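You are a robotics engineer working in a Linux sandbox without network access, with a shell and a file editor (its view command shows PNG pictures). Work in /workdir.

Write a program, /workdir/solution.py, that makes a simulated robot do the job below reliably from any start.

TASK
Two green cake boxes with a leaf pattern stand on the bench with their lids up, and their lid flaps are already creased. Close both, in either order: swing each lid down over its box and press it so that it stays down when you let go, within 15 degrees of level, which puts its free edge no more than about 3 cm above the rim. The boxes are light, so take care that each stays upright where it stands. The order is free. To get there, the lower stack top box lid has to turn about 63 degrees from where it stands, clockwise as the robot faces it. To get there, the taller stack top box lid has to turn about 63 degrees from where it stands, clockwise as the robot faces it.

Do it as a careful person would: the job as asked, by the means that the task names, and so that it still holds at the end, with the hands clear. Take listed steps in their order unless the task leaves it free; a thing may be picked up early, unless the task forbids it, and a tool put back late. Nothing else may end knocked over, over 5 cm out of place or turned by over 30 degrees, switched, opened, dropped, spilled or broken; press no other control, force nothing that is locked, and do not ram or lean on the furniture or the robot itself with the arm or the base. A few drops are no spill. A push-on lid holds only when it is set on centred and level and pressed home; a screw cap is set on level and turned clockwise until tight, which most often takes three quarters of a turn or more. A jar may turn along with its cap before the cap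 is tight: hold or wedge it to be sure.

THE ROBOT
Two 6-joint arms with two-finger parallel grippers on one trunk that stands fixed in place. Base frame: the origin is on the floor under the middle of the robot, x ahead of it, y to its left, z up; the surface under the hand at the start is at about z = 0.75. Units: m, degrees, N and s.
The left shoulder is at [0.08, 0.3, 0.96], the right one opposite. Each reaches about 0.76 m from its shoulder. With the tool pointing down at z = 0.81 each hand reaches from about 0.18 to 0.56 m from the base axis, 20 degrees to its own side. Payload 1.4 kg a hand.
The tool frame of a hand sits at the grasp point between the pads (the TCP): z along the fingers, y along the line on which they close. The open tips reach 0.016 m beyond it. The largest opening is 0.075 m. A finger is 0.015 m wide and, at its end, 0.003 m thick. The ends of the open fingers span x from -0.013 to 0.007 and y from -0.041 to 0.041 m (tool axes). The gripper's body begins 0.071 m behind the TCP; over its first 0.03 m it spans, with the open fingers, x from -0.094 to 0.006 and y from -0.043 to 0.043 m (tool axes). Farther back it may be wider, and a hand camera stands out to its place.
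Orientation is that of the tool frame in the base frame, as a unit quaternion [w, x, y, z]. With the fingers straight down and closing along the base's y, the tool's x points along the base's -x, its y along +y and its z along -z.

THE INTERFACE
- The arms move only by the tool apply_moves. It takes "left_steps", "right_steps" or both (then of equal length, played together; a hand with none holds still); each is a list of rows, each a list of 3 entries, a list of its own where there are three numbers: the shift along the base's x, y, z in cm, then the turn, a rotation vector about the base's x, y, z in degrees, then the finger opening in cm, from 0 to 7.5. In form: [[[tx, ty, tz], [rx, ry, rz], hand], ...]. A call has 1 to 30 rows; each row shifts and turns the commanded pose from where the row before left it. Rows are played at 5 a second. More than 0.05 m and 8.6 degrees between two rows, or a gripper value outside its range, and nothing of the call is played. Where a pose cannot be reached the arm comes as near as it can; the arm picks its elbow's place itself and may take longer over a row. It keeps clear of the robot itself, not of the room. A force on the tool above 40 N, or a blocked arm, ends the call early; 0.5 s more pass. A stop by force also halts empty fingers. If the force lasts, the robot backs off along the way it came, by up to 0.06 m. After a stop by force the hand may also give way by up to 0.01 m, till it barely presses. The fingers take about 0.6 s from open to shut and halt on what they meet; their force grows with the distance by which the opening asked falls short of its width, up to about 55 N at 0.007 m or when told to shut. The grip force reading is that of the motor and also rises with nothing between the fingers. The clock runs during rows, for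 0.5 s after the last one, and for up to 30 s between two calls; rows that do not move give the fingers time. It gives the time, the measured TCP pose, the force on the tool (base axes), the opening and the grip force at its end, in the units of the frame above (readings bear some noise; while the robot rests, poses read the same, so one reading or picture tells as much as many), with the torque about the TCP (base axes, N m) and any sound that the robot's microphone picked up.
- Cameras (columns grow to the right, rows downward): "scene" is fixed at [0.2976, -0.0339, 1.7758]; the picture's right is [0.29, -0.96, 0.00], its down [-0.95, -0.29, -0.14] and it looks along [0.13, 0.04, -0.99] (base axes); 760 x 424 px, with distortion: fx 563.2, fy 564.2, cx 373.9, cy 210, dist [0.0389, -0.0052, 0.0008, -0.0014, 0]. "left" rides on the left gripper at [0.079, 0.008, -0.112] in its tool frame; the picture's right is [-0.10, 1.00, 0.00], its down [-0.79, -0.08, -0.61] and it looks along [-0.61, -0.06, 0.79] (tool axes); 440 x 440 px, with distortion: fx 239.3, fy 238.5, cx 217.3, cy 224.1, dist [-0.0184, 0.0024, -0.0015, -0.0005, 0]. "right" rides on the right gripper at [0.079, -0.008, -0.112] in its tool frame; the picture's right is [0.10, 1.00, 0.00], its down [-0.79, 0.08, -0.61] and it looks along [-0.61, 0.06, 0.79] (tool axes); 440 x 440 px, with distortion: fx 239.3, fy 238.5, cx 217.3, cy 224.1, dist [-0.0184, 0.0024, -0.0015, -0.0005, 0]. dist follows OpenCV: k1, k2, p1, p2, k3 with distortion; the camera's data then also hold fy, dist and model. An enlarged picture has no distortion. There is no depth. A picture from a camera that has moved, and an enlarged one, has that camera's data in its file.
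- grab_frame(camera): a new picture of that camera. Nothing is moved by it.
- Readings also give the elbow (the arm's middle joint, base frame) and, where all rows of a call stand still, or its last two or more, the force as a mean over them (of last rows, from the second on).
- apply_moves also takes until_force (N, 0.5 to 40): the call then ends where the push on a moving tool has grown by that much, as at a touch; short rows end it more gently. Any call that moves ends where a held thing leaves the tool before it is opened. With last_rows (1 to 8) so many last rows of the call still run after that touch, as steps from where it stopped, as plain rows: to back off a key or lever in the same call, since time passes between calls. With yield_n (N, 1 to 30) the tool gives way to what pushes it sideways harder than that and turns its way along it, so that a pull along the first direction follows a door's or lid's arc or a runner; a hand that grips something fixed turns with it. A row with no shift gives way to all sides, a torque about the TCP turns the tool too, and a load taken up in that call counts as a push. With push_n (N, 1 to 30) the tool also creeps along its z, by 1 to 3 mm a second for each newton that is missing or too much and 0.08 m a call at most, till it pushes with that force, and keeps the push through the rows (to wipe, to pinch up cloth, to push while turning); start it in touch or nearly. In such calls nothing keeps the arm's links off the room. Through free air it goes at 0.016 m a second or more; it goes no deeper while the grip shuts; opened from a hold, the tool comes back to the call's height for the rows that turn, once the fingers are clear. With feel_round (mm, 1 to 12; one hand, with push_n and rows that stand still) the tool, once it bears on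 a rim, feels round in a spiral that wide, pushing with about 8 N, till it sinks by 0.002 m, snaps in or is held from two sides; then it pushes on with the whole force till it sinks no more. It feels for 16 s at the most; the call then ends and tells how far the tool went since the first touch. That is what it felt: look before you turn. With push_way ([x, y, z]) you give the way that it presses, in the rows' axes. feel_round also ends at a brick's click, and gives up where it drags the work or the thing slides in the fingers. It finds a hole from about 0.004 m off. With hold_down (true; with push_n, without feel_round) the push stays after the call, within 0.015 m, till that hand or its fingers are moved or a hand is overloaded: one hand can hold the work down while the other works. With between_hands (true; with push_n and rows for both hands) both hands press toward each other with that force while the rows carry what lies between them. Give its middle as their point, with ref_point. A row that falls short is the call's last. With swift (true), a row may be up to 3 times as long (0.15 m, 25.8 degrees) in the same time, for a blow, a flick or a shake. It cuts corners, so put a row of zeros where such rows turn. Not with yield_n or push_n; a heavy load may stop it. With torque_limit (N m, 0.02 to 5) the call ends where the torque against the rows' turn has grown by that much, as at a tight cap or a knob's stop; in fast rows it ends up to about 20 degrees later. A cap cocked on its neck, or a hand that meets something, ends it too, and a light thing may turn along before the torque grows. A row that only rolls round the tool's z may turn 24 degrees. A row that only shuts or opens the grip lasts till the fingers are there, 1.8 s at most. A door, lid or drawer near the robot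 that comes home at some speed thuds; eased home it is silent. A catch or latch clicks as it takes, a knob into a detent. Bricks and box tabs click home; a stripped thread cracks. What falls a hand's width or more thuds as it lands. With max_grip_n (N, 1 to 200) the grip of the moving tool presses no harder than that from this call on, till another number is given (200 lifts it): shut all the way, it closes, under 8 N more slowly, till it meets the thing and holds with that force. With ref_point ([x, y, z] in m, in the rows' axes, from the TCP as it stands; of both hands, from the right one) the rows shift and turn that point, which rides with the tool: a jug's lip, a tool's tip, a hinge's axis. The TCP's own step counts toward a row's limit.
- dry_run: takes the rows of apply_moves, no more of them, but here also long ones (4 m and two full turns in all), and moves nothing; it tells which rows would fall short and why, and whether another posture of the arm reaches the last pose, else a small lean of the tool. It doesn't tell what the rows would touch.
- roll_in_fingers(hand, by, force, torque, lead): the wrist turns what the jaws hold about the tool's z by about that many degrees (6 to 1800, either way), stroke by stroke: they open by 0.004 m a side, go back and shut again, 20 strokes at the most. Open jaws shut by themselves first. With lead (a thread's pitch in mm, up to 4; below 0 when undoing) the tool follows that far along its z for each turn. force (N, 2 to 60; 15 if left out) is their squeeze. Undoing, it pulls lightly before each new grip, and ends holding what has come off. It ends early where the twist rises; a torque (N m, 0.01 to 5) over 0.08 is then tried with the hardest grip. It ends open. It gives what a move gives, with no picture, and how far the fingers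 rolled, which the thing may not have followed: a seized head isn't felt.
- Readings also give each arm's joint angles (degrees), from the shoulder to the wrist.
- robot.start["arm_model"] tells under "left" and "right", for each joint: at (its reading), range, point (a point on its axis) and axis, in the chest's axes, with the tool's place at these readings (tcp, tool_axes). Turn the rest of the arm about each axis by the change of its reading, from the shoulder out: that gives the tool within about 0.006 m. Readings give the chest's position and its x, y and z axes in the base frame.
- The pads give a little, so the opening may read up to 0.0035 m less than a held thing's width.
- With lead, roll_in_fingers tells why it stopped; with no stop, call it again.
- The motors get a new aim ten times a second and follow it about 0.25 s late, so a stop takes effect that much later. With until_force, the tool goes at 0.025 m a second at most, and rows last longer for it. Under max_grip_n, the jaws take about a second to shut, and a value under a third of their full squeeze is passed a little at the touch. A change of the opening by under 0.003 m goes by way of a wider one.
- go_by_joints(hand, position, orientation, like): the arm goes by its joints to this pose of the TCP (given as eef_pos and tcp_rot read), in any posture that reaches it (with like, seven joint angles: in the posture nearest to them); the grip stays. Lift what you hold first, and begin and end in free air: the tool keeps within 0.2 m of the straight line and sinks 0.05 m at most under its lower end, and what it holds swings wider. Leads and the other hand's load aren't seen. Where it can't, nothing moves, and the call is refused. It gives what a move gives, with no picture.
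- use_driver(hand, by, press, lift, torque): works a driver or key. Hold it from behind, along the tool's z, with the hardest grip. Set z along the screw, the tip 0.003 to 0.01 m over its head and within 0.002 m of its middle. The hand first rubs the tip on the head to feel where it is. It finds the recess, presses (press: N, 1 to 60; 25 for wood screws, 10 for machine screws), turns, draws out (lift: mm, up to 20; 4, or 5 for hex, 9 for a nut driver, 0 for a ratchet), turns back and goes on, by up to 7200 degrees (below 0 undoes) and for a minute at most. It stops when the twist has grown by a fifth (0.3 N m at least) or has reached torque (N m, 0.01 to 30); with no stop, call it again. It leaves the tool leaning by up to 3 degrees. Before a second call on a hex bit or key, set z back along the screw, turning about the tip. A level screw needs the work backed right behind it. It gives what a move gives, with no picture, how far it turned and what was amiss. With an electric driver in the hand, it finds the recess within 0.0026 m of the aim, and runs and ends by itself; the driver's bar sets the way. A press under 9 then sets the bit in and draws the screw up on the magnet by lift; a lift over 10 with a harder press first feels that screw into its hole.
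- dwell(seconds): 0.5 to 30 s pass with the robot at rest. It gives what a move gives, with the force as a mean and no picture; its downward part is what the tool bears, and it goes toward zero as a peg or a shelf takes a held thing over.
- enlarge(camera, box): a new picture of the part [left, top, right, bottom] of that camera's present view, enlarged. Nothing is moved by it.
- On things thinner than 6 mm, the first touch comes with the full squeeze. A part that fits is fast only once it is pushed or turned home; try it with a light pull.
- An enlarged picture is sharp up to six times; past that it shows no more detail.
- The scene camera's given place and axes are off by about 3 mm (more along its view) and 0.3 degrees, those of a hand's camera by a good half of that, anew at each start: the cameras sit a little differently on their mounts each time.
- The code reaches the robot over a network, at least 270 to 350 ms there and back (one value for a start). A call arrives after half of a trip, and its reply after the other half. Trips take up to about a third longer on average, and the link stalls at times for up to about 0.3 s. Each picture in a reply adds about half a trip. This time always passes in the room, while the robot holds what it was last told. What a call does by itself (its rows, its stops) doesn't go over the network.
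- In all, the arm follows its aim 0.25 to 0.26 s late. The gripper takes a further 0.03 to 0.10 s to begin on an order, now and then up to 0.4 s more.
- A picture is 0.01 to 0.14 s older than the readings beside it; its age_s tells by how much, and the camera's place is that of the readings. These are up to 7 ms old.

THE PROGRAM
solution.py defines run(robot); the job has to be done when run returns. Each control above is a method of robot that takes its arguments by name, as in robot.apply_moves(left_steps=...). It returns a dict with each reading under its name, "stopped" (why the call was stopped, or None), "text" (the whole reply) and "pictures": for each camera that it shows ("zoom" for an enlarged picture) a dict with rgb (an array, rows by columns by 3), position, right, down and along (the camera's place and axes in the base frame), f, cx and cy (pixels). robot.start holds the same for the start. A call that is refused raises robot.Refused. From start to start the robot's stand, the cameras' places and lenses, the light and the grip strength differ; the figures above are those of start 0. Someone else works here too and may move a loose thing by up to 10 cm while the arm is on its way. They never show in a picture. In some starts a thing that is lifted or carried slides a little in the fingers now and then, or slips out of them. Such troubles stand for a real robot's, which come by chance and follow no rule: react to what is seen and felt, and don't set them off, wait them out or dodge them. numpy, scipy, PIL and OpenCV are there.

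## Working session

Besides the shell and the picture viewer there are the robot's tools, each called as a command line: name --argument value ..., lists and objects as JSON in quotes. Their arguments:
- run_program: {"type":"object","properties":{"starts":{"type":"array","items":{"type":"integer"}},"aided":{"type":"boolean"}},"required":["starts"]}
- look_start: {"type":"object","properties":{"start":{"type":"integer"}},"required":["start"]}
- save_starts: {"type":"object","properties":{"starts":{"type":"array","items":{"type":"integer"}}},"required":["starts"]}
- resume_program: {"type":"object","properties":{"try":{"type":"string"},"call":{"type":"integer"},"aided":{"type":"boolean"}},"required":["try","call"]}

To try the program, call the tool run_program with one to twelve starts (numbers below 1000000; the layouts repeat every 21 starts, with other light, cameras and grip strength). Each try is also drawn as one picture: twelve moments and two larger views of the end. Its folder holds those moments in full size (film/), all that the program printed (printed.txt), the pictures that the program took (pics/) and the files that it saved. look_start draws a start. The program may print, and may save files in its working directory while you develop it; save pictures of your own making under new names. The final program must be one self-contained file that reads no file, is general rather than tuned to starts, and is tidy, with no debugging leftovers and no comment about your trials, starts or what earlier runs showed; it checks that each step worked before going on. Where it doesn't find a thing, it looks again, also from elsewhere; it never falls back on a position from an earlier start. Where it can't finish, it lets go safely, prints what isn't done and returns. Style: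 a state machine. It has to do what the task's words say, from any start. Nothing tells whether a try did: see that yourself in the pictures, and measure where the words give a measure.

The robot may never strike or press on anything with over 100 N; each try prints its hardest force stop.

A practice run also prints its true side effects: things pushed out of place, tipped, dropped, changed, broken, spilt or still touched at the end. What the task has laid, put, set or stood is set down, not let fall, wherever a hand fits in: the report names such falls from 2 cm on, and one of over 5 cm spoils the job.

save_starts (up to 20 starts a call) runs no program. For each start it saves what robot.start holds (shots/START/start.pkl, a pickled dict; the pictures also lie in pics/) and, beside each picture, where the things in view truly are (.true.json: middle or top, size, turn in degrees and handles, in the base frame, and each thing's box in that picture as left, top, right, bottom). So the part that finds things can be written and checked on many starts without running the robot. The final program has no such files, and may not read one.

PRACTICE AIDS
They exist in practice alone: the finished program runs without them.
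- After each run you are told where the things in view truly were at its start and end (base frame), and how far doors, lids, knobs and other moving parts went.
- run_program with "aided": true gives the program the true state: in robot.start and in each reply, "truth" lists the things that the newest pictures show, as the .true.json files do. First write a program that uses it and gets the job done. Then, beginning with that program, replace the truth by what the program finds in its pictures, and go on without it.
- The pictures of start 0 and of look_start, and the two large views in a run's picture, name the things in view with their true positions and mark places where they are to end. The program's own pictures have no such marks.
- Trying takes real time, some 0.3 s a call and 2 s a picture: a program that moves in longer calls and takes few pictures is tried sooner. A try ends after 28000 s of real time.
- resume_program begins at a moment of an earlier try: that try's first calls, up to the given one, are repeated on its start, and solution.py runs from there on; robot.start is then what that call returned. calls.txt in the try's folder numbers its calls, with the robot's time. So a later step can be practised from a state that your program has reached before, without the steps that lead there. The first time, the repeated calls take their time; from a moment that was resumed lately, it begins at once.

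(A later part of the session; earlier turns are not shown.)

View /tmp/m0.png

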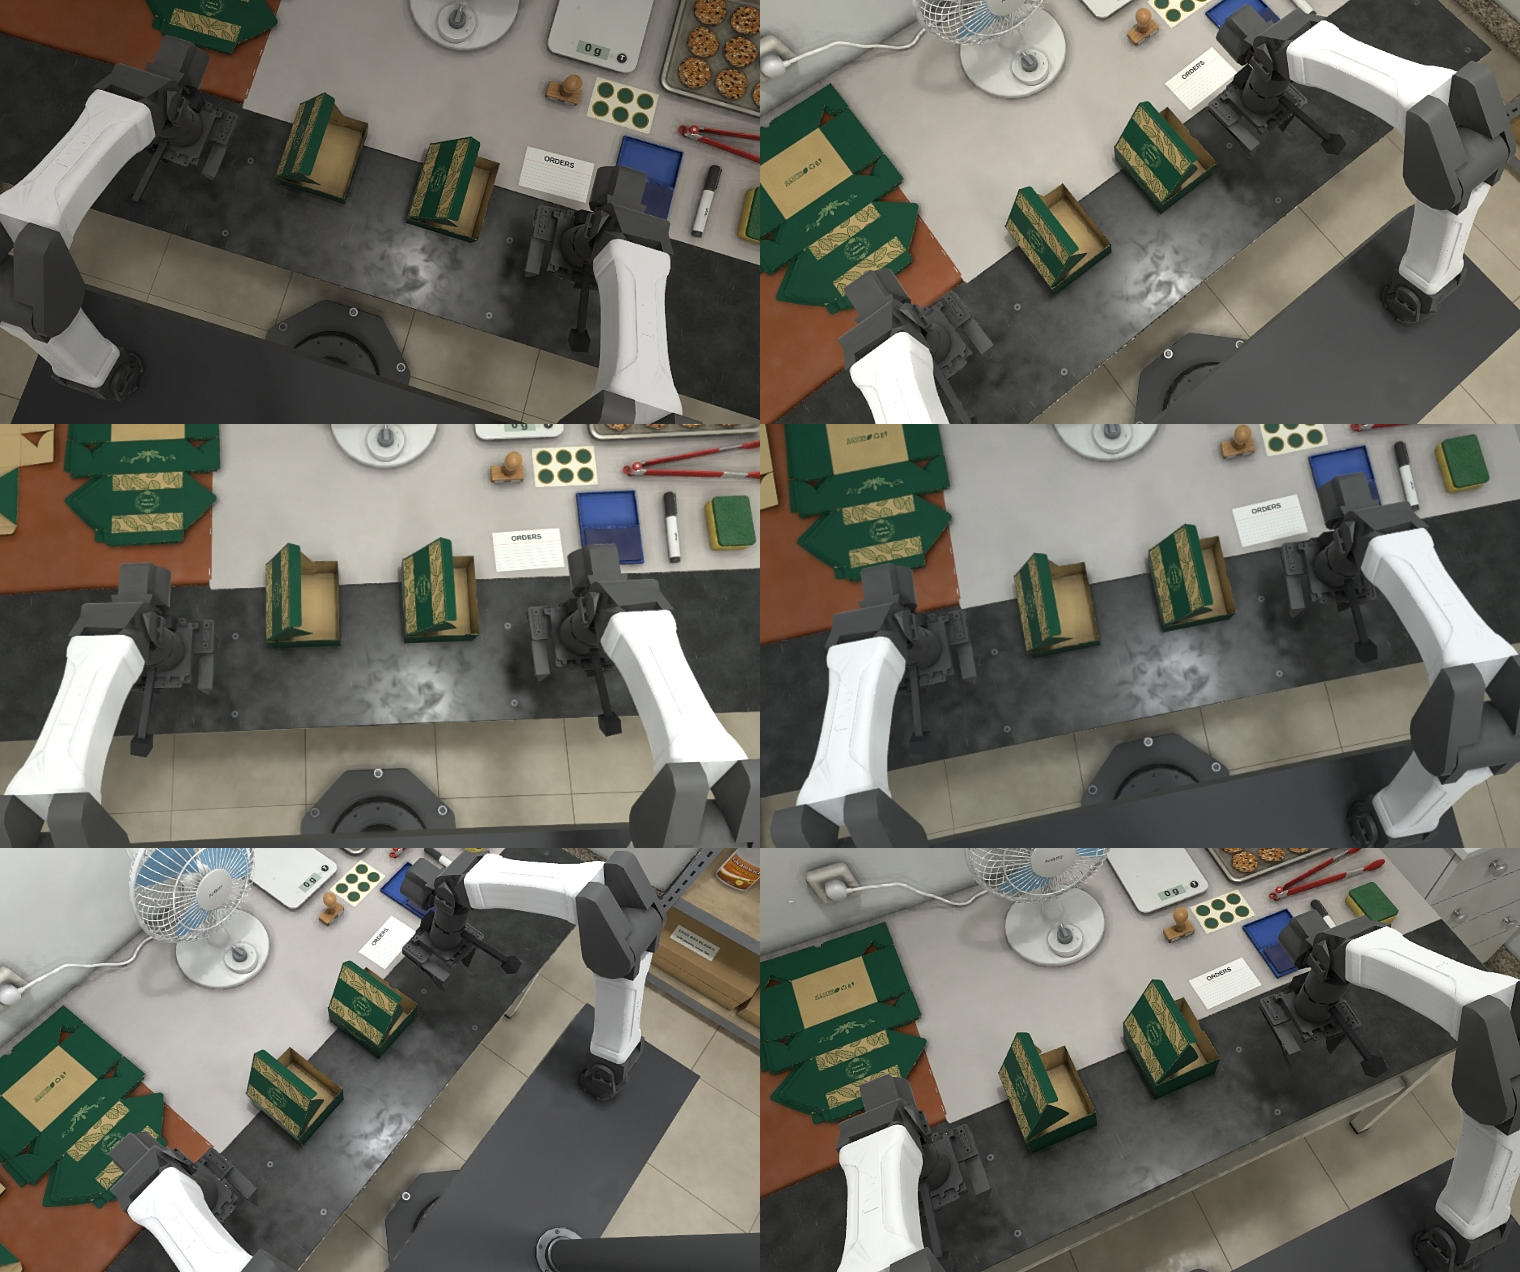

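View /tmp/m12.png

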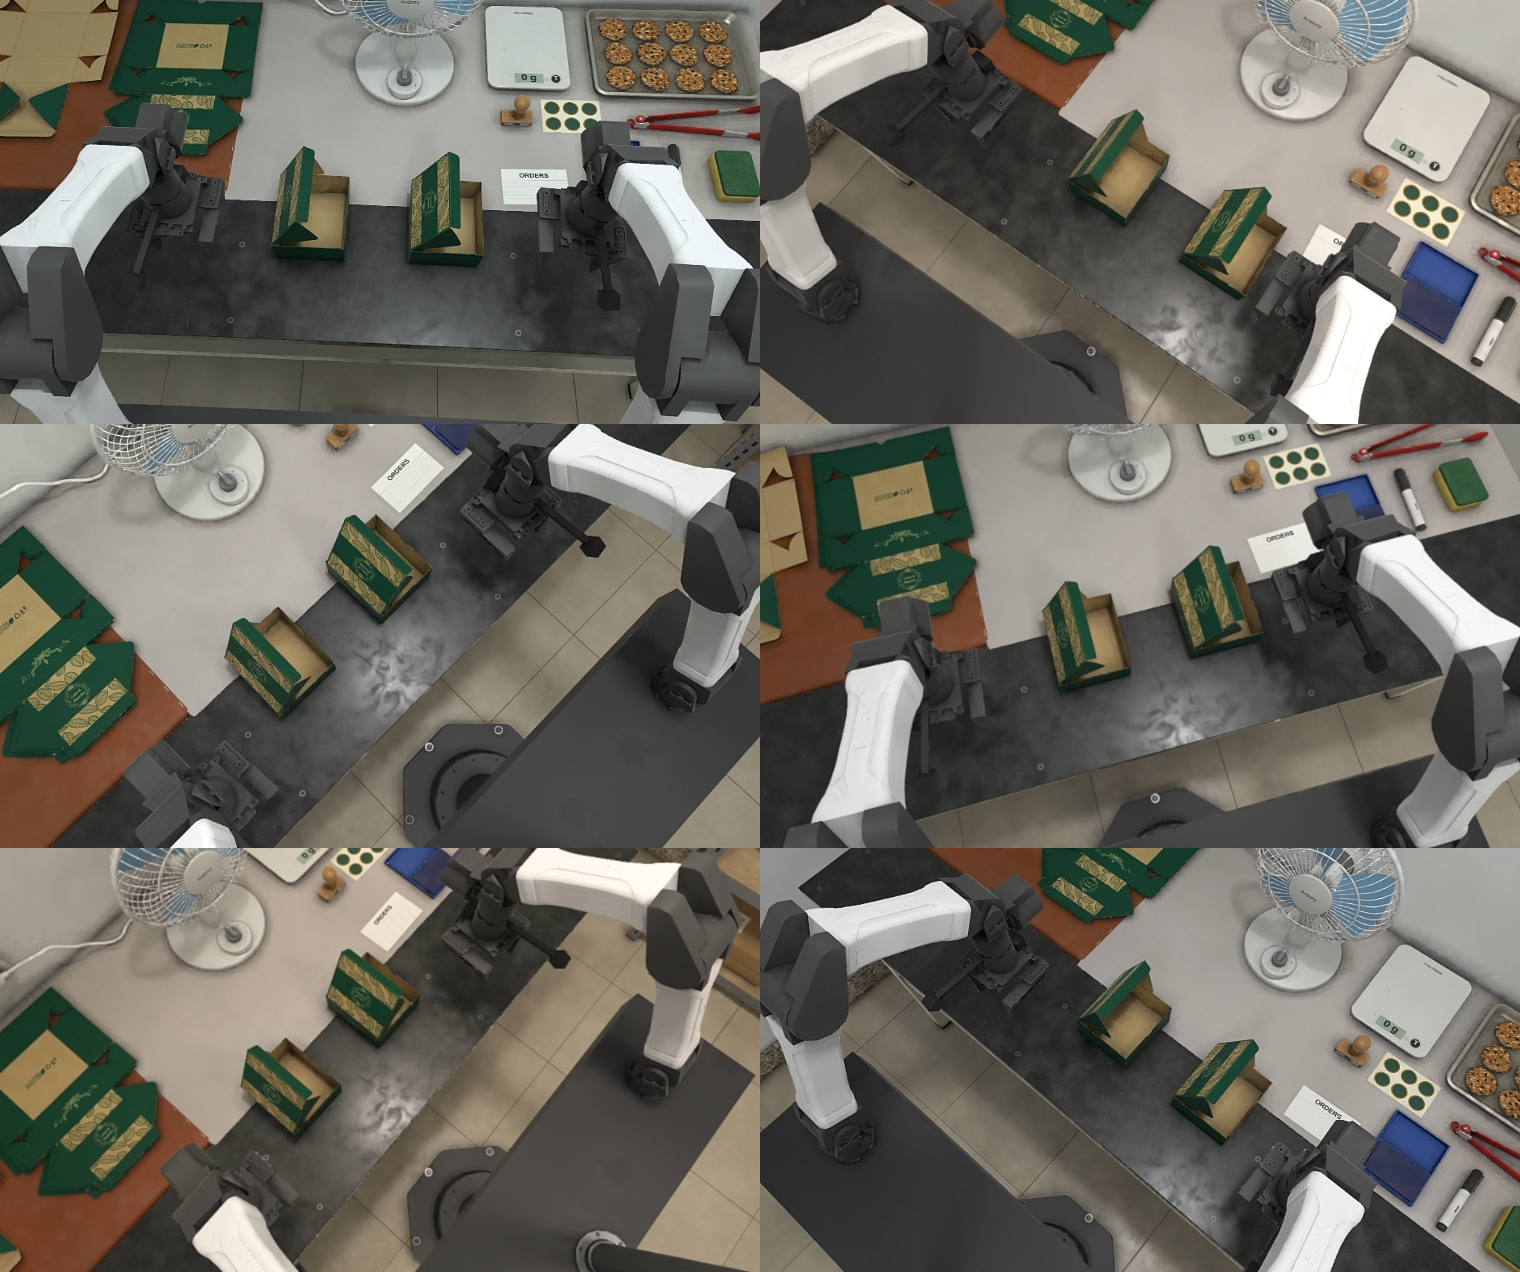

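```bash
cd /workdir; cat > solution.py <<'EOF'
import numpy as np, pickle
def proj(p, X):
    d = np.array(X) - p['position']
    z = d @ p['along']
    return p['cx'] + p['f'] * (d @ p['right']) / z, p['cy'] + p['f'] * (d @ p['down']) / z
def run(robot):
    s = robot.start
    p = s['pictures']['scene']
    for t in s['truth'] if isinstance(s['truth'], list) else s['truth']['things']:
        if t['name'] == 'cake box':
            u, v = proj(p, np.array(t['centre']) + [0, 0, 0.05])
            r = robot.enlarge(camera='scene', box=[int(u - 70), int(v - 70), int(u + 70), int(v + 70)])
            print(r['text'])
            print({k: (v if k != 'rgb' else v.shape) for k, v in r['pictures']['zoom'].items()})
    print(s['truth'])
EOF
```

```text
(no output)
```

run_program --starts '[5]' --aided true

```text
start 5: the program ran to its end; ended at 1 s after 2 calls; force stops 0; side effects: none; picture: runs/003_start5/film.png
truly, at the start (base frame, m): lower stack top box lid middle [0.55, 0.154, 0.871], turned to 27.4 degrees (shut 90.0, open -25.0); taller stack top box lid middle [0.55, -0.086, 0.871], turned to 27.4 degrees (shut 90.0, open -25.0); lower stack top box left dust flap middle [0.484, 0.134, 0.861], turned to 94.9 degrees (shut 89.0, open 0.0); taller stack top box left dust flap middle [0.484, -0.106, 0.861], turned to 94.9 degrees (shut 89.0, open 0.0); taller stack top box tuck flap middle [0.55, -0.123, 0.919], turned to 95.3 degrees (shut 82.0, open 0.0); lower stack top box tuck flap middle [0.55, 0.117, 0.919], turned to 95.3 degrees (shut 82.0, open 0.0); cake box middle [0.55, -0.121, 0.784], turned 0.0 degrees; cake box middle [0.55, 0.119, 0.784], turned 0.0 degrees; lower stack top box right dust flap middle [0.616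, 0.134, 0.861], turned to 94.9 degrees (shut 89.0, open 0.0); order card middle [0.65, -0.3, 0.75], turned -88.0 degrees; taller stack top box right dust flap middle [0.616, -0.106, 0.861], turned to 94.9 degrees (shut 89.0, open 0.0); ink pad middle [0.649, -0.455, 0.757], turned -90.0 degrees; top green box blank tuck flap middle [0.698, 0.413, 0.758], turned to -0.1 degrees (shut 90.0, open 0.0); green box blank tuck flap middle [0.695, 0.42, 0.754], turned to 0.0 degrees (shut 90.0, open 0.0); green box blank tuck flap middle [0.701, 0.426, 0.756], turned to -0.0 degrees (shut 90.0, open 0.0); green box blank tuck flap middle [0.702, 0.446, 0.752], turned to 0.0 degrees (shut 90.0, open 0.0)
truly, at the end (base frame, m): lower stack top box lid middle [0.55, 0.154, 0.871], turned to 27.4 degrees (shut 90.0, open -25.0); taller stack top box lid middle [0.55, -0.086, 0.871], turned to 27.4 degrees (shut 90.0, open -25.0); lower stack top box left dust flap middle [0.484, 0.134, 0.861], turned to 94.9 degrees (shut 89.0, open 0.0); taller stack top box left dust flap middle [0.484, -0.106, 0.861], turned to 94.9 degrees (shut 89.0, open 0.0); taller stack top box tuck flap middle [0.55, -0.123, 0.919], turned to 95.3 degrees (shut 82.0, open 0.0); lower stack top box tuck flap middle [0.55, 0.117, 0.919], turned to 95.3 degrees (shut 82.0, open 0.0); cake box middle [0.55, -0.121, 0.784], turned 0.0 degrees; cake box middle [0.55, 0.119, 0.784], turned 0.0 degrees; lower stack top box right dust flap middle [0.616, 0.134, 0.861], turned to 94.9 degrees (shut 89.0, open 0.0); order card middle [0.65, -0.3, 0.75], turned -88.0 degrees; taller stack top box right dust flap middle [0.616, -0.106, 0.861], turned to 94.9 degrees (shut 89.0, open 0.0); ink pad middle [0.649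, -0.455, 0.757], turned -90.0 degrees; top green box blank tuck flap middle [0.698, 0.413, 0.758], turned to -0.1 degrees (shut 90.0, open 0.0); green box blank tuck flap middle [0.695, 0.42, 0.754], turned to 0.0 degrees (shut 90.0, open 0.0); green box blank tuck flap middle [0.701, 0.426, 0.756], turned to -0.0 degrees (shut 90.0, open 0.0); green box blank tuck flap middle [0.702, 0.446, 0.752], turned to 0.0 degrees (shut 90.0, open 0.0)
truly, parts that move: lower stack top box lid turns from 90 (shut) to -25 (open) degrees: 27.4 at the start, 27.4 to 27.4 on the way, 27.4 at the end; taller stack top box lid turns from 90 (shut) to -25 (open) degrees: 27.4 at the start, 27.4 to 27.4 on the way, 27.4 at the end; lower stack top box left dust flap turns from 89 (shut) to 0 (open) degrees: 94.9 at the start, 94.9 to 94.9 on the way, 94.9 at the end; taller stack top box left dust flap turns from 89 (shut) to 0 (open) degrees: 94.9 at the start, 94.9 to 94.9 on the way, 94.9 at the end; taller stack top box tuck flap turns from 82 (shut) to 0 (open) degrees: 95.3 at the start, 95.3 to 95.3 on the way, 95.3 at the end; lower stack top box tuck flap turns from 82 (shut) to 0 (open) degrees: 95.3 at the start, 95.3 to 95.3 on the way, 95.3 at the end; lower stack top box right dust flap turns from 89 (shut) to 0 (open) degrees: 94.9 at the start, 94.9 to 94.9 on the way, 94.9 at the end; taller stack top box right dust flap turns from 89 (shut) to 0 (open) degrees: 94.9 at the start, 94.9 to 94.9 on the way, 94.9 at the end
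0.0, -25.0]}, {'name': 'lower stack top box left dust flap', 'centre': [0.484, 0.134, 0.861], 'moves': 'turns', 'axis': [0.0, -0.46, 0.89], 'pivot': [0.482, 0.153, 0.871], 'now': 94.9, 'shut_open': [89.0, 0.0]}, {'name': 'taller stack top box left dust flap', 'centre': [0.484, -0.106, 0.861], 'moves': 'turns', 'axis': [0.0, -0.46, 0.89], 'pivot': [0.482, -0.087, 0.871], 'now': 94.9, 'shut_open': [89.0, 0.0]}, {'name': 'taller stack top box tuck flap', 'centre': [0.55, -0.123, 0.919], 'moves': 'turns', 'axis': [1.0, 0.0, 0.0], 'pivot': [0.55, -0.114, 0.924], 'now': 95.3, 'shut_open': [82.0, 0.0]}, {'name': 'lower stack top box tuck flap', 'centre': [0.55, 0.117, 0.919], 'moves': 'turns', 'axis': [1.0, 0.0, 0.0], 'pivot': [0.55, 0.126, 0.924], 'now': 95.3, 'shut_open': [82.0, 0.0]}, {'name': 'cake box', 'centre': [0.55, -0.121, 0.784], 'size': [0.141, 0.126, 0.068], 'yaw': 0.0, 'tilt': 0, 'foot_top_z': [0.75, 0.818]}, {'name': 'cake box', 'centre': [0.55, 0.119, 0.784], 'size': [0.141, 0.126, 0.068], 'yaw': 0.0, 'tilt': 0, 'foot_top_z': [0.75, 0.818]}, {'name': 'lower stack top box right dust flap', 'centre': [0.616, 0.134, 0.861], 'moves': 'turns', 'axis': [0.0, 0.46, -0.89], 'pivot': [0.617, 0.153, 0.871], 'now': 94.9, 'shut_open': [89.0, 0.0]}, {'name': 'order card', 'centre': [0.65, -0.3, 0.75], 'size': [0.127, 0.076, 0.001], 'yaw': -88.0, 'tilt': 0, 'foot_top_z': [0.75, 0.751]}, {'name': 'taller stack top box right dust flap', 'centre': [0.616, -0.106, 0.861], 'moves': 'turns', 'axis': [0.0, 0.46, -0.89], 'pivot': [0.617, -0.087, 0.871], 'now': 94.9, 'shut_open': [89.0, 0.0]}, {'name': 'ink pad', 'centre': [0.649, -0.455, 0.757], 'size': [0.11, 0.072, 0.014], 'yaw': -90.0, 'tilt': 0, 'foot_top_z': [0.75, 0.764]}, {'name': 'top green box blank tuck flap', 'centre': [0.698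, 0.413, 0.758], 'moves': 'turns', 'axis': [0.02, -1.0, 0.0], 'pivot': [0.708, 0.413, 0.757], 'now': -0.1, 'shut_open': [90.0, 0.0]}, {'name': 'green box blank tuck flap', 'centre': [0.695, 0.42, 0.754], 'moves': 'turns', 'axis': [0.02, -1.0, 0.0], 'pivot': [0.705, 0.42, 0.754], 'now': 0.0, 'shut_open': [90.0, 0.0]}, {'name': 'green box blank tuck flap', 'centre': [0.701, 0.426, 0.756], 'moves': 'turns', 'axis': [-0.01, -1.0, 0.0], 'pivot': [0.711, 0.426, 0.756], 'now': -0.0, 'shut_open': [90.0, 0.0]}, {'name': 'green box blank tuck flap', 'centre': [0.702, 0.446, 0.752], 'moves': 'turns', 'axis': [-0.05, -1.0, 0.0], 'pivot': [0.712, 0.445, 0.752], 'now': 0.0, 'shut_open': [90.0, 0.0]}]
```

```bash
cd /workdir; ls -R runs/003_start5; head -c 1500 runs/003_start5/printed.txt; cat runs/003_start5/calls.txt; python3 -c "
from PIL import Image
import glob
fs=sorted(glob.glob('runs/003_start5/pics/*zoom*.png')); print(fs)
ims=[Image.open(f) for f in fs]
im=Image.new('RGB',(sum(i.width for i in ims),ims[0].height))
x=0
for i in ims: im.paste(i,(x,0)); x+=i.width
im.save('/tmp/z.png')"
```

```text
runs/003_start5:
calls.txt
film
film.png
pics
printed.txt
solution.py

runs/003_start5/film:
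00_0s.png
01_0s.png
02_0s.png
03_0s.png
04_0s.png
05_0s.png
06_1s.png
07_1s.png
08_1s.png
09_1s.png
10_1s.png
11_1s.png

runs/003_start5/pics:
000_left.json
000_left.png
000_right.json
000_right.png
000_scene.json
000_scene.png
001_zoom.json
001_zoom.png
002_zoom.json
002_zoom.png
3.02 times; it has an f, cx and cy of its own
{'position': array([0.1488, 0.1382, 1.7143]), 'right': array([-0.4249, -0.9052,  0.    ]), 'down': array([-0.8146,  0.3824, -0.436 ]), 'along': array([ 0.3947, -0.1853, -0.8999]), 'f': 1700.3, 'cx': 271.0, 'cy': 282.9, 'age_s': 0.089, 'rgb': (422, 760, 3)}
3.02 times; it has an f, cx and cy of its own
{'position': array([0.1488, 0.1382, 1.7143]), 'right': array([-0.4249, -0.9052,  0.    ]), 'down': array([-0.8146,  0.3824, -0.436 ]), 'along': array([ 0.3947, -0.1853, -0.8999]), 'f': 1700.3, 'cx': 653.2, 'cy': 123.5, 'age_s': 0.093, 'rgb': (422, 760, 3)}
[{'name': 'lower stack top box lid', 'centre': [0.55, 0.154, 0.871], 'handles': [[0.55, 0.127, 0.924]], 'moves': 'turns', 'axis': [1.0, 0.0, 0.0], 'pivot': [0.55, 0.181, 0.818], 'now': 27.4, 'shut_open': [90.0, -25.0]}, {'name': 'taller stack top box lid', 'centre': [0.55, -0.086, 0.871], 'handles': [[0.55, -0.113, 0.924]], 'moves': 'turns', 'axis': [1.0, 0.0, 0.0], 'pivot': [0.55, -0.059, 0.818], 'now': 27.4, 'shut_open': [90.0, -25.0]}, {'name': 'lower stack top box left dust flap', 'centre': [0.484, 0.134, 0.861], 'moves': 'turns', 'axis': [0.0, -0.46, 0.89], 'pivot': [0.482, 0.153, 0.871], 'now': 94.9, 'shut_open': [89.0, 0.0]}, {'name': 'taller stack top box left dust flap', 'centre': [0.484, -0.106, 0.861], 'moves': 'turns', 'axis': [0.0, -0.46, 0.89], 'pivot': [0.482, -0.087, 0.871], 'now': 94.9, 'shut_open': [89.0, 0.0]}, {'name': 'taller stack top box tuck flap', 'centre':1 0.2 s enlarge
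2 0.8 s enlarge
['runs/003_start5/pics/001_zoom.png', 'runs/003_start5/pics/002_zoom.png']
```

View /tmp/z.png

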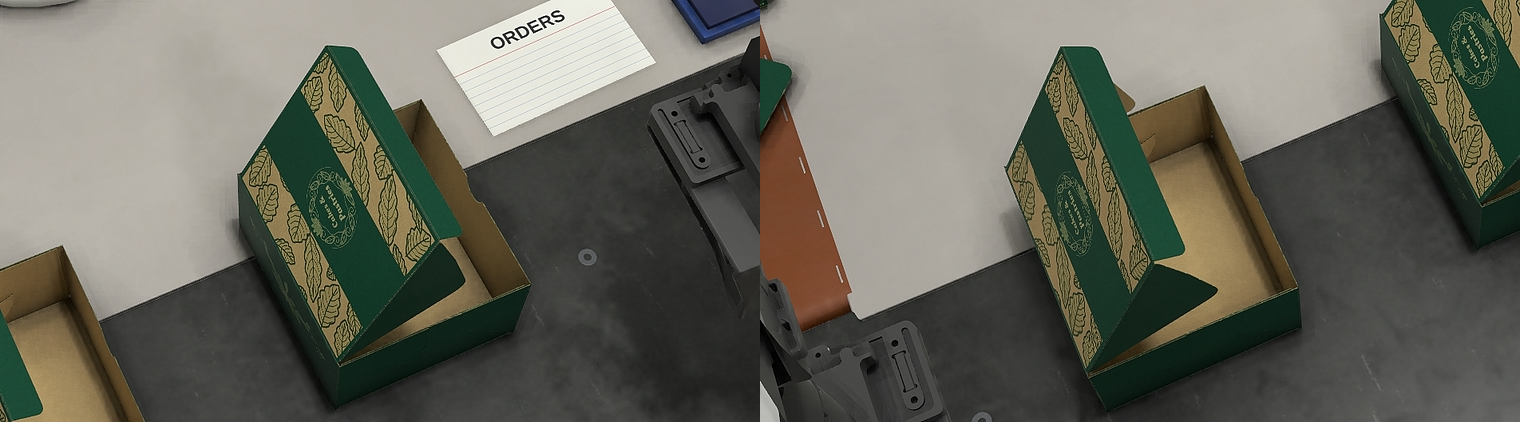

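View /workdir/runs/003_start5/film.png

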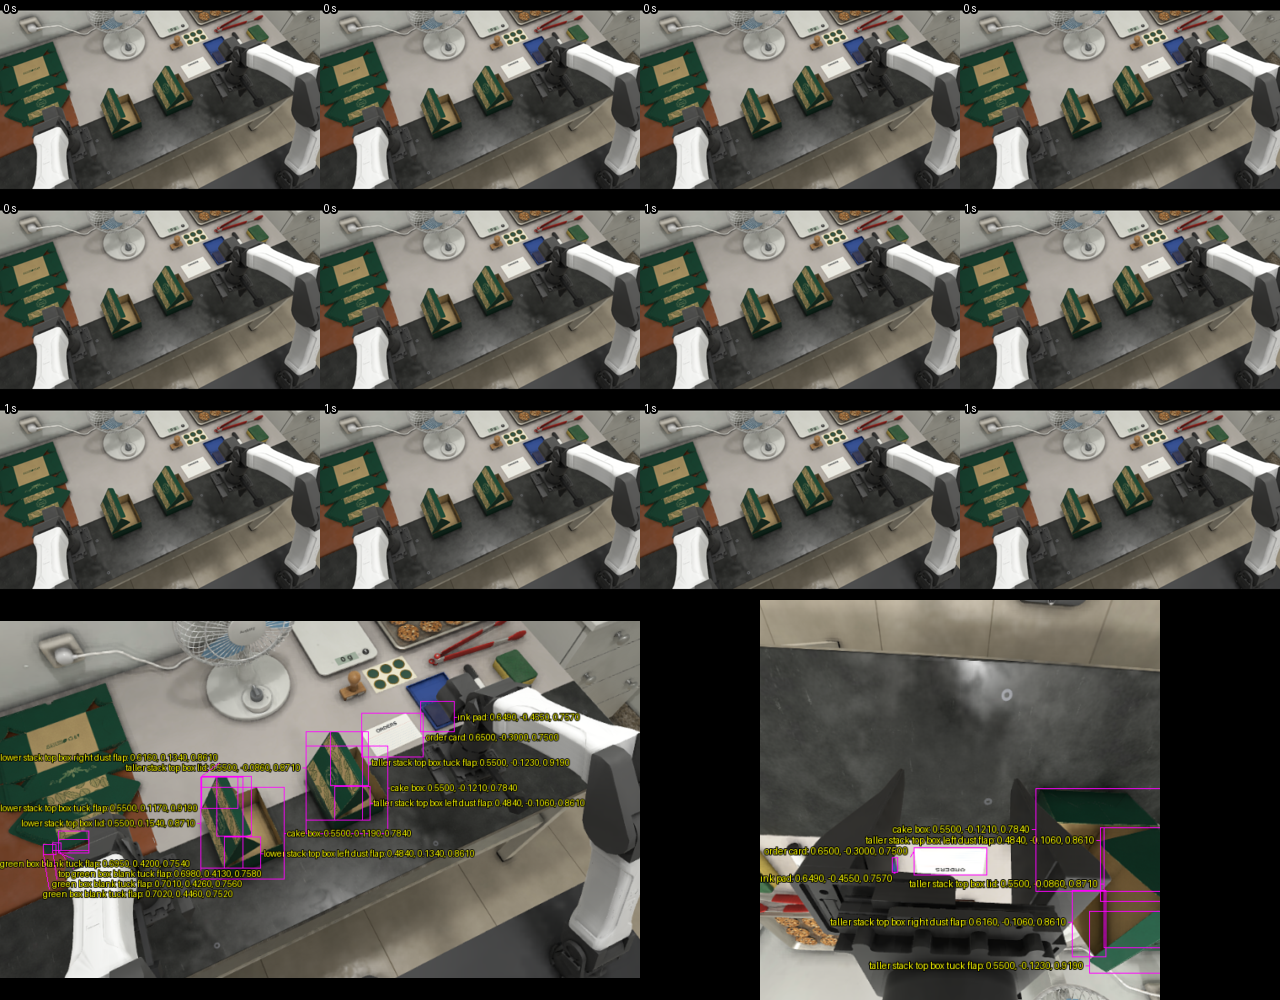

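```bash
cd /workdir; cat > solution.py <<'EOF'
import numpy as np
from scipy.spatial.transform import Rotation as Rot

def rot_of(r, h):
    w, x, y, z = r[h + '_tcp_rot']
    return Rot.from_quat([x, y, z, w])

DOWN = Rot.from_quat([0, 1, 0, 0])

class Arm:
    def __init__(s, robot, h):
        s.robot, s.h = robot, h
        s.r = robot.start
        s.p = np.array(s.r[h + '_eef_pos']); s.R = rot_of(s.r, h)
    def rows(s, pts, R=None, step=0.03, grip=0):
        rows = []
        p, R0 = s.p, s.R
        R = R0 if R is None else R
        for q in pts:
            rv = (R * R0.inv()).as_rotvec(degrees=True)
            n = int(max(1, np.ceil(np.linalg.norm(q - p) / step), np.ceil(np.linalg.norm(rv) / 6)))
            rows += [[list((q - p) / n * 100), list(rv / n), grip]] * n
            p, R0 = np.array(q), R
        return rows, p, R
    def go(s, pts, R=None, step=0.03, grip=0, **k):
        rows, p, R = s.rows([np.array(q) for q in pts], R, step, grip)
        r = s.robot.apply_moves(**{s.h + '_steps': rows}, **k)
        s.p, s.R, s.r = p, R, r
        h = s.h
        print('t', r['t'], 'cmd', np.round(p, 4), 'err', np.round((np.array(r[h + '_eef_pos']) - p) * 1000, 1), 'rot', np.round((rot_of(r, h) * R.inv()).as_rotvec(degrees=True), 1), 'F', r[h + '_contact_force'], r['stopped'])
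        show(r)
        return r

def show(r):
    out = []
    for t in r.get('truth', []):
        if t['name'] == 'cake box': out.append(('box', t['centre'], t['yaw'], t['tilt']))
        elif 'stack' in t['name']: out.append((t['name'][0] + t['name'].split('box')[1][:6], t['now']))
    print('     ', sorted(out, key=lambda a: a[0]))

def run(robot):
    boxes = sorted([t['centre'] for t in robot.start['truth'] if t['name'] == 'cake box'], key=lambda c: -c[1])
    for h, c in zip(['left', 'right'], boxes):
        a = Arm(robot, h)
        home = a.p.copy()
        hinge = np.array([c[0], c[1] + 0.062, 0.818])
        R = Rot.from_euler('y', -30, degrees=True) * DOWN
        tip = R.apply([0, 0, 0.016])
        def arc(deg, rad=0.095):
            return hinge + rad * np.array([0, -np.sin(np.radians(deg)), np.cos(np.radians(deg))]) - tip
        r = a.go([home + [0, 0, 0.1], arc(0) + [0, 0, 0.06]], R)
        print(r['text']); print(r.keys(), r['pictures'].keys())
        a.go([arc(5)], step=0.015)
        for d in range(15, 106, 10):
            r = a.go([arc(d - 5), arc(d)], step=0.01)
        print(r['text'])
        a.go([a.p + [0, 0, 0.03]], step=0.01)
        a.go([a.p + [0, 0, 0.1], home + [0, 0, 0.1]])
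        show(robot.dwell(seconds=5))
        show(robot.grab_frame(camera='scene'))
EOF
```

```text
(no output)
```

run_program --starts '[0]' --aided true

```text
start 0: the program ran to its end; ended at 58 s after 32 calls; force stops 0; side effects: none; picture: runs/004_start0/film.png
truly, at the start (base frame, m): lower stack top box lid middle [0.5, 0.154, 0.871], turned to 27.4 degrees (shut 90.0, open -25.0); taller stack top box lid middle [0.5, -0.086, 0.871], turned to 27.4 degrees (shut 90.0, open -25.0); lower stack top box left dust flap middle [0.434, 0.134, 0.861], turned to 94.9 degrees (shut 89.0, open 0.0); taller stack top box left dust flap middle [0.434, -0.106, 0.861], turned to 94.9 degrees (shut 89.0, open 0.0); taller stack top box tuck flap middle [0.5, -0.123, 0.919], turned to 95.3 degrees (shut 82.0, open 0.0); lower stack top box tuck flap middle [0.5, 0.117, 0.919], turned to 95.3 degrees (shut 82.0, open 0.0); cake box middle [0.5, -0.121, 0.784], turned 0.0 degrees; cake box middle [0.5, 0.119, 0.784], turned 0.0 degrees; lower stack top box right dust flap middle [0.566, 0.134, 0.861], turned to 94.9 degrees (shut 89.0, open 0.0); order card middle [0.6, -0.3, 0.75], turned -88.0 degrees; taller stack top box right dust flap middle [0.566, -0.106, 0.861], turned to 94.9 degrees (shut 89.0, open 0.0); ink pad middle [0.599, -0.455, 0.757], turned -90.0 degrees; top green box blank tuck flap middle [0.648, 0.413, 0.758], turned to -0.1 degrees (shut 90.0, open 0.0); green box blank tuck flap middle [0.645, 0.42, 0.754], turned to 0.0 degrees (shut 90.0, open 0.0); green box blank tuck flap middle [0.651, 0.426, 0.756], turned to -0.0 degrees (shut 90.0, open 0.0); green box blank tuck flap middle [0.652, 0.446, 0.752],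 turned to 0.0 degrees (shut 90.0, open 0.0)
truly, at the end (base frame, m): lower stack top box lid middle [0.499, 0.123, 0.825], turned to 83.4 degrees (shut 90.0, open -25.0); taller stack top box lid middle [0.499, -0.122, 0.824], turned to 84.1 degrees (shut 90.0, open -25.0); taller stack top box tuck flap middle [0.499, -0.182, 0.82], turned to 95.1 degrees (shut 82.0, open 0.0); taller stack top box left dust flap middle [0.433, -0.124, 0.802], turned to 95.4 degrees (shut 89.0, open 0.0); lower stack top box left dust flap middle [0.433, 0.12, 0.803], turned to 95.3 degrees (shut 89.0, open 0.0); cake box middle [0.499, -0.125, 0.784], turned 0.0 degrees; cake box middle [0.499, 0.12, 0.784], turned 0.0 degrees; taller stack top box right dust flap middle [0.565, -0.125, 0.802], turned to 95.4 degrees (shut 89.0, open 0.0); order card middle [0.6, -0.3, 0.75], turned -88.0 degrees; lower stack top box right dust flap middle [0.565, 0.12, 0.803], turned to 95.3 degrees (shut 89.0, open 0.0); lower stack top box tuck flap middle [0.499, 0.062, 0.822], turned to 95.1 degrees (shut 82.0, open 0.0); ink pad middle [0.599, -0.455, 0.757], turned -90.0 degrees; top green box blank tuck flap middle [0.648, 0.413, 0.758], turned to -0.1 degrees (shut 90.0, open 0.0); green box blank tuck flap middle [0.645, 0.42, 0.754], turned to 0.0 degrees (shut 90.0, open 0.0); green box blank tuck flap middle [0.651, 0.426, 0.756], turned to -0.0 degrees (shut 90.0, open 0.0); green box blank tuck flap middle [0.652, 0.446, 0.752], turned to 0.0 degrees (shut 90.0, open 0.0)
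truly, parts that move: lower stack top box lid turns from 90 (shut) to -25 (open) degrees: 27.4 at the start, 27.4 to 96 on the way, 83.4 at the end; taller stack top box lid turns from 90 (shut) to -25 (open) degrees: 27.4 at the start, 27.4 to 96.7 on the way, 84.1 at the end; lower stack top box left dust flap turns from 89 (shut) to 0 (open) degrees: 94.9 at the start, 94.9 to 96.7 on the way, 95.3 at the end; taller stack top box left dust flap turns from 89 (shut) to 0 (open) degrees: 94.9 at the start, 94.9 to 101 on the way, 95.4 at the end; taller stack top box tuck flap turns from 82 (shut) to 0 (open) degrees: 95.3 at the start, 95.1 to 95.3 on the way, 95.1 at the end; lower stack top box tuck flap turns from 82 (shut) to 0 (open) degrees: 95.3 at the start, 95.1 to 95.3 on the way, 95.1 at the end; lower stack top box right dust flap turns from 89 (shut) to 0 (open) degrees: 94.9 at the start, 94.9 to 96.7 on the way, 95.3 at the end; taller stack top box right dust flap turns from 89 (shut) to 0 (open) degrees: 94.9 at the start, 94.9 to 101 on the way, 95.4 at the end
] None
      [('box', [0.5, -0.124, 0.784], 1.0, 0), ('box', [0.499, 0.12, 0.784], 0.0, 0), ('l left ', 95.3), ('l lid', 83.4), ('l right', 95.3), ('l tuck ', 95.1), ('t left ', 94.9), ('t lid', 95.7), ('t right', 95.0), ('t tuck ', 95.1)]
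t 46.6 cmd [ 0.492  -0.1508  0.8073] err [ 8.5  2.3 20. ] rot [ 0.8 -2.2 -0.3] F [-1.5, 0.1, 6.7] None
      [('box', [0.506, -0.122, 0.784], 1.0, 0), ('box', [0.499, 0.12, 0.784], 0.0, 0), ('l left ', 95.3), ('l lid', 83.4), ('l right', 95.3), ('l tuck ', 95.1), ('t left ', 101.0), ('t lid', 96.7), ('t right', 101.0), ('t tuck ', 95.1)]
t: 46.6
left_eef_pos: [0.3996, 0.3039, 0.9866]
left_tcp_rot: [0.26, -0.003, 0.965, 0.005]
left_contact_force: [2.0, -0.2, -0.3]
left_torque: [0.04, -0.06, 0.05]
left_width: 0.0
left_finger_force: 41.9
left_joint angles: [-0.5, -3.3, 0.0, 108.7, 44.4, 90.4, -0.3]
left_elbow: [0.066, 0.2998, 1.2262]
right_eef_pos: [0.5005, -0.1485, 0.8273]
right_tcp_rot: [0.277, 0.004, 0.961, 0.006]
right_contact_force: [-1.5, 0.1, 6.7]
right_torque: [-0.02, 0.14, -0.03]
right_width: 0.0
right_finger_force: 37.3
right_joint angles: [21.0, 32.4, 0.0, 101.9, 15.1, 100.5, 18.6]
right_elbow: [0.2112, -0.2408, 1.1814]
right joints allow a turn about the tool's z of: [100.0, -140.0]
chest position: [0.0, -0.0001, 0.9601]
chest axes: [[1.0, 0.0, 0.0001], [0.0, 1.0, 0.0], [-0.0001, 0.0, 1.0]]
t 48.2 cmd [ 0.492  -0.1508  0.8373] err [ 0.5 -0.4 -6.8] rot [-0.1  0.1 -0.3] F [4.7, 1.0, -2.9] None
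      [('box', [0.5, -0.125, 0.784], 0.0, 0), ('box', [0.499, 0.12, 0.784], 0.0, 0), ('l left ', 95.3), ('l lid', 83.4), ('l right', 95.3), ('l tuck ', 95.1), ('t left ', 95.8), ('t lid', 95.8), ('t right', 95.8), ('t tuck ', 95.1)]
t 51.3 cmd [ 0.3982 -0.3028  0.9849] err [ 4.3  0.2 -1.9] rot [-0.1 -0.1 -0.3] F [5.4, 0.3, 1.5] None
      [('box', [0.499, -0.125, 0.784], 0.0, 0), ('box', [0.499, 0.12, 0.784], 0.0, 0), ('l left ', 95.3), ('l lid', 83.4), ('l right', 95.3), ('l tuck ', 95.1), ('t left ', 95.4), ('t lid', 84.1), ('t right', 95.4), ('t tuck ', 95.1)]
      [('box', [0.499, -0.125, 0.784], 0.0, 0), ('box', [0.499, 0.12, 0.784], 0.0, 0), ('l left ', 95.3), ('l lid', 83.4), ('l right', 95.3), ('l tuck ', 95.1), ('t left ', 95.4), ('t lid', 84.1), ('t right', 95.4), ('t tuck ', 95.1)]
      [('box', [0.499, -0.125, 0.784], 0.0, 0), ('box', [0.499, 0.12, 0.784], 0.0, 0), ('l left ', 95.3), ('l lid', 83.4), ('l right', 95.3), ('l tuck ', 95.1), ('t left ', 95.4), ('t lid', 84.1), ('t right', 95.4), ('t tuck ', 95.1)]
```

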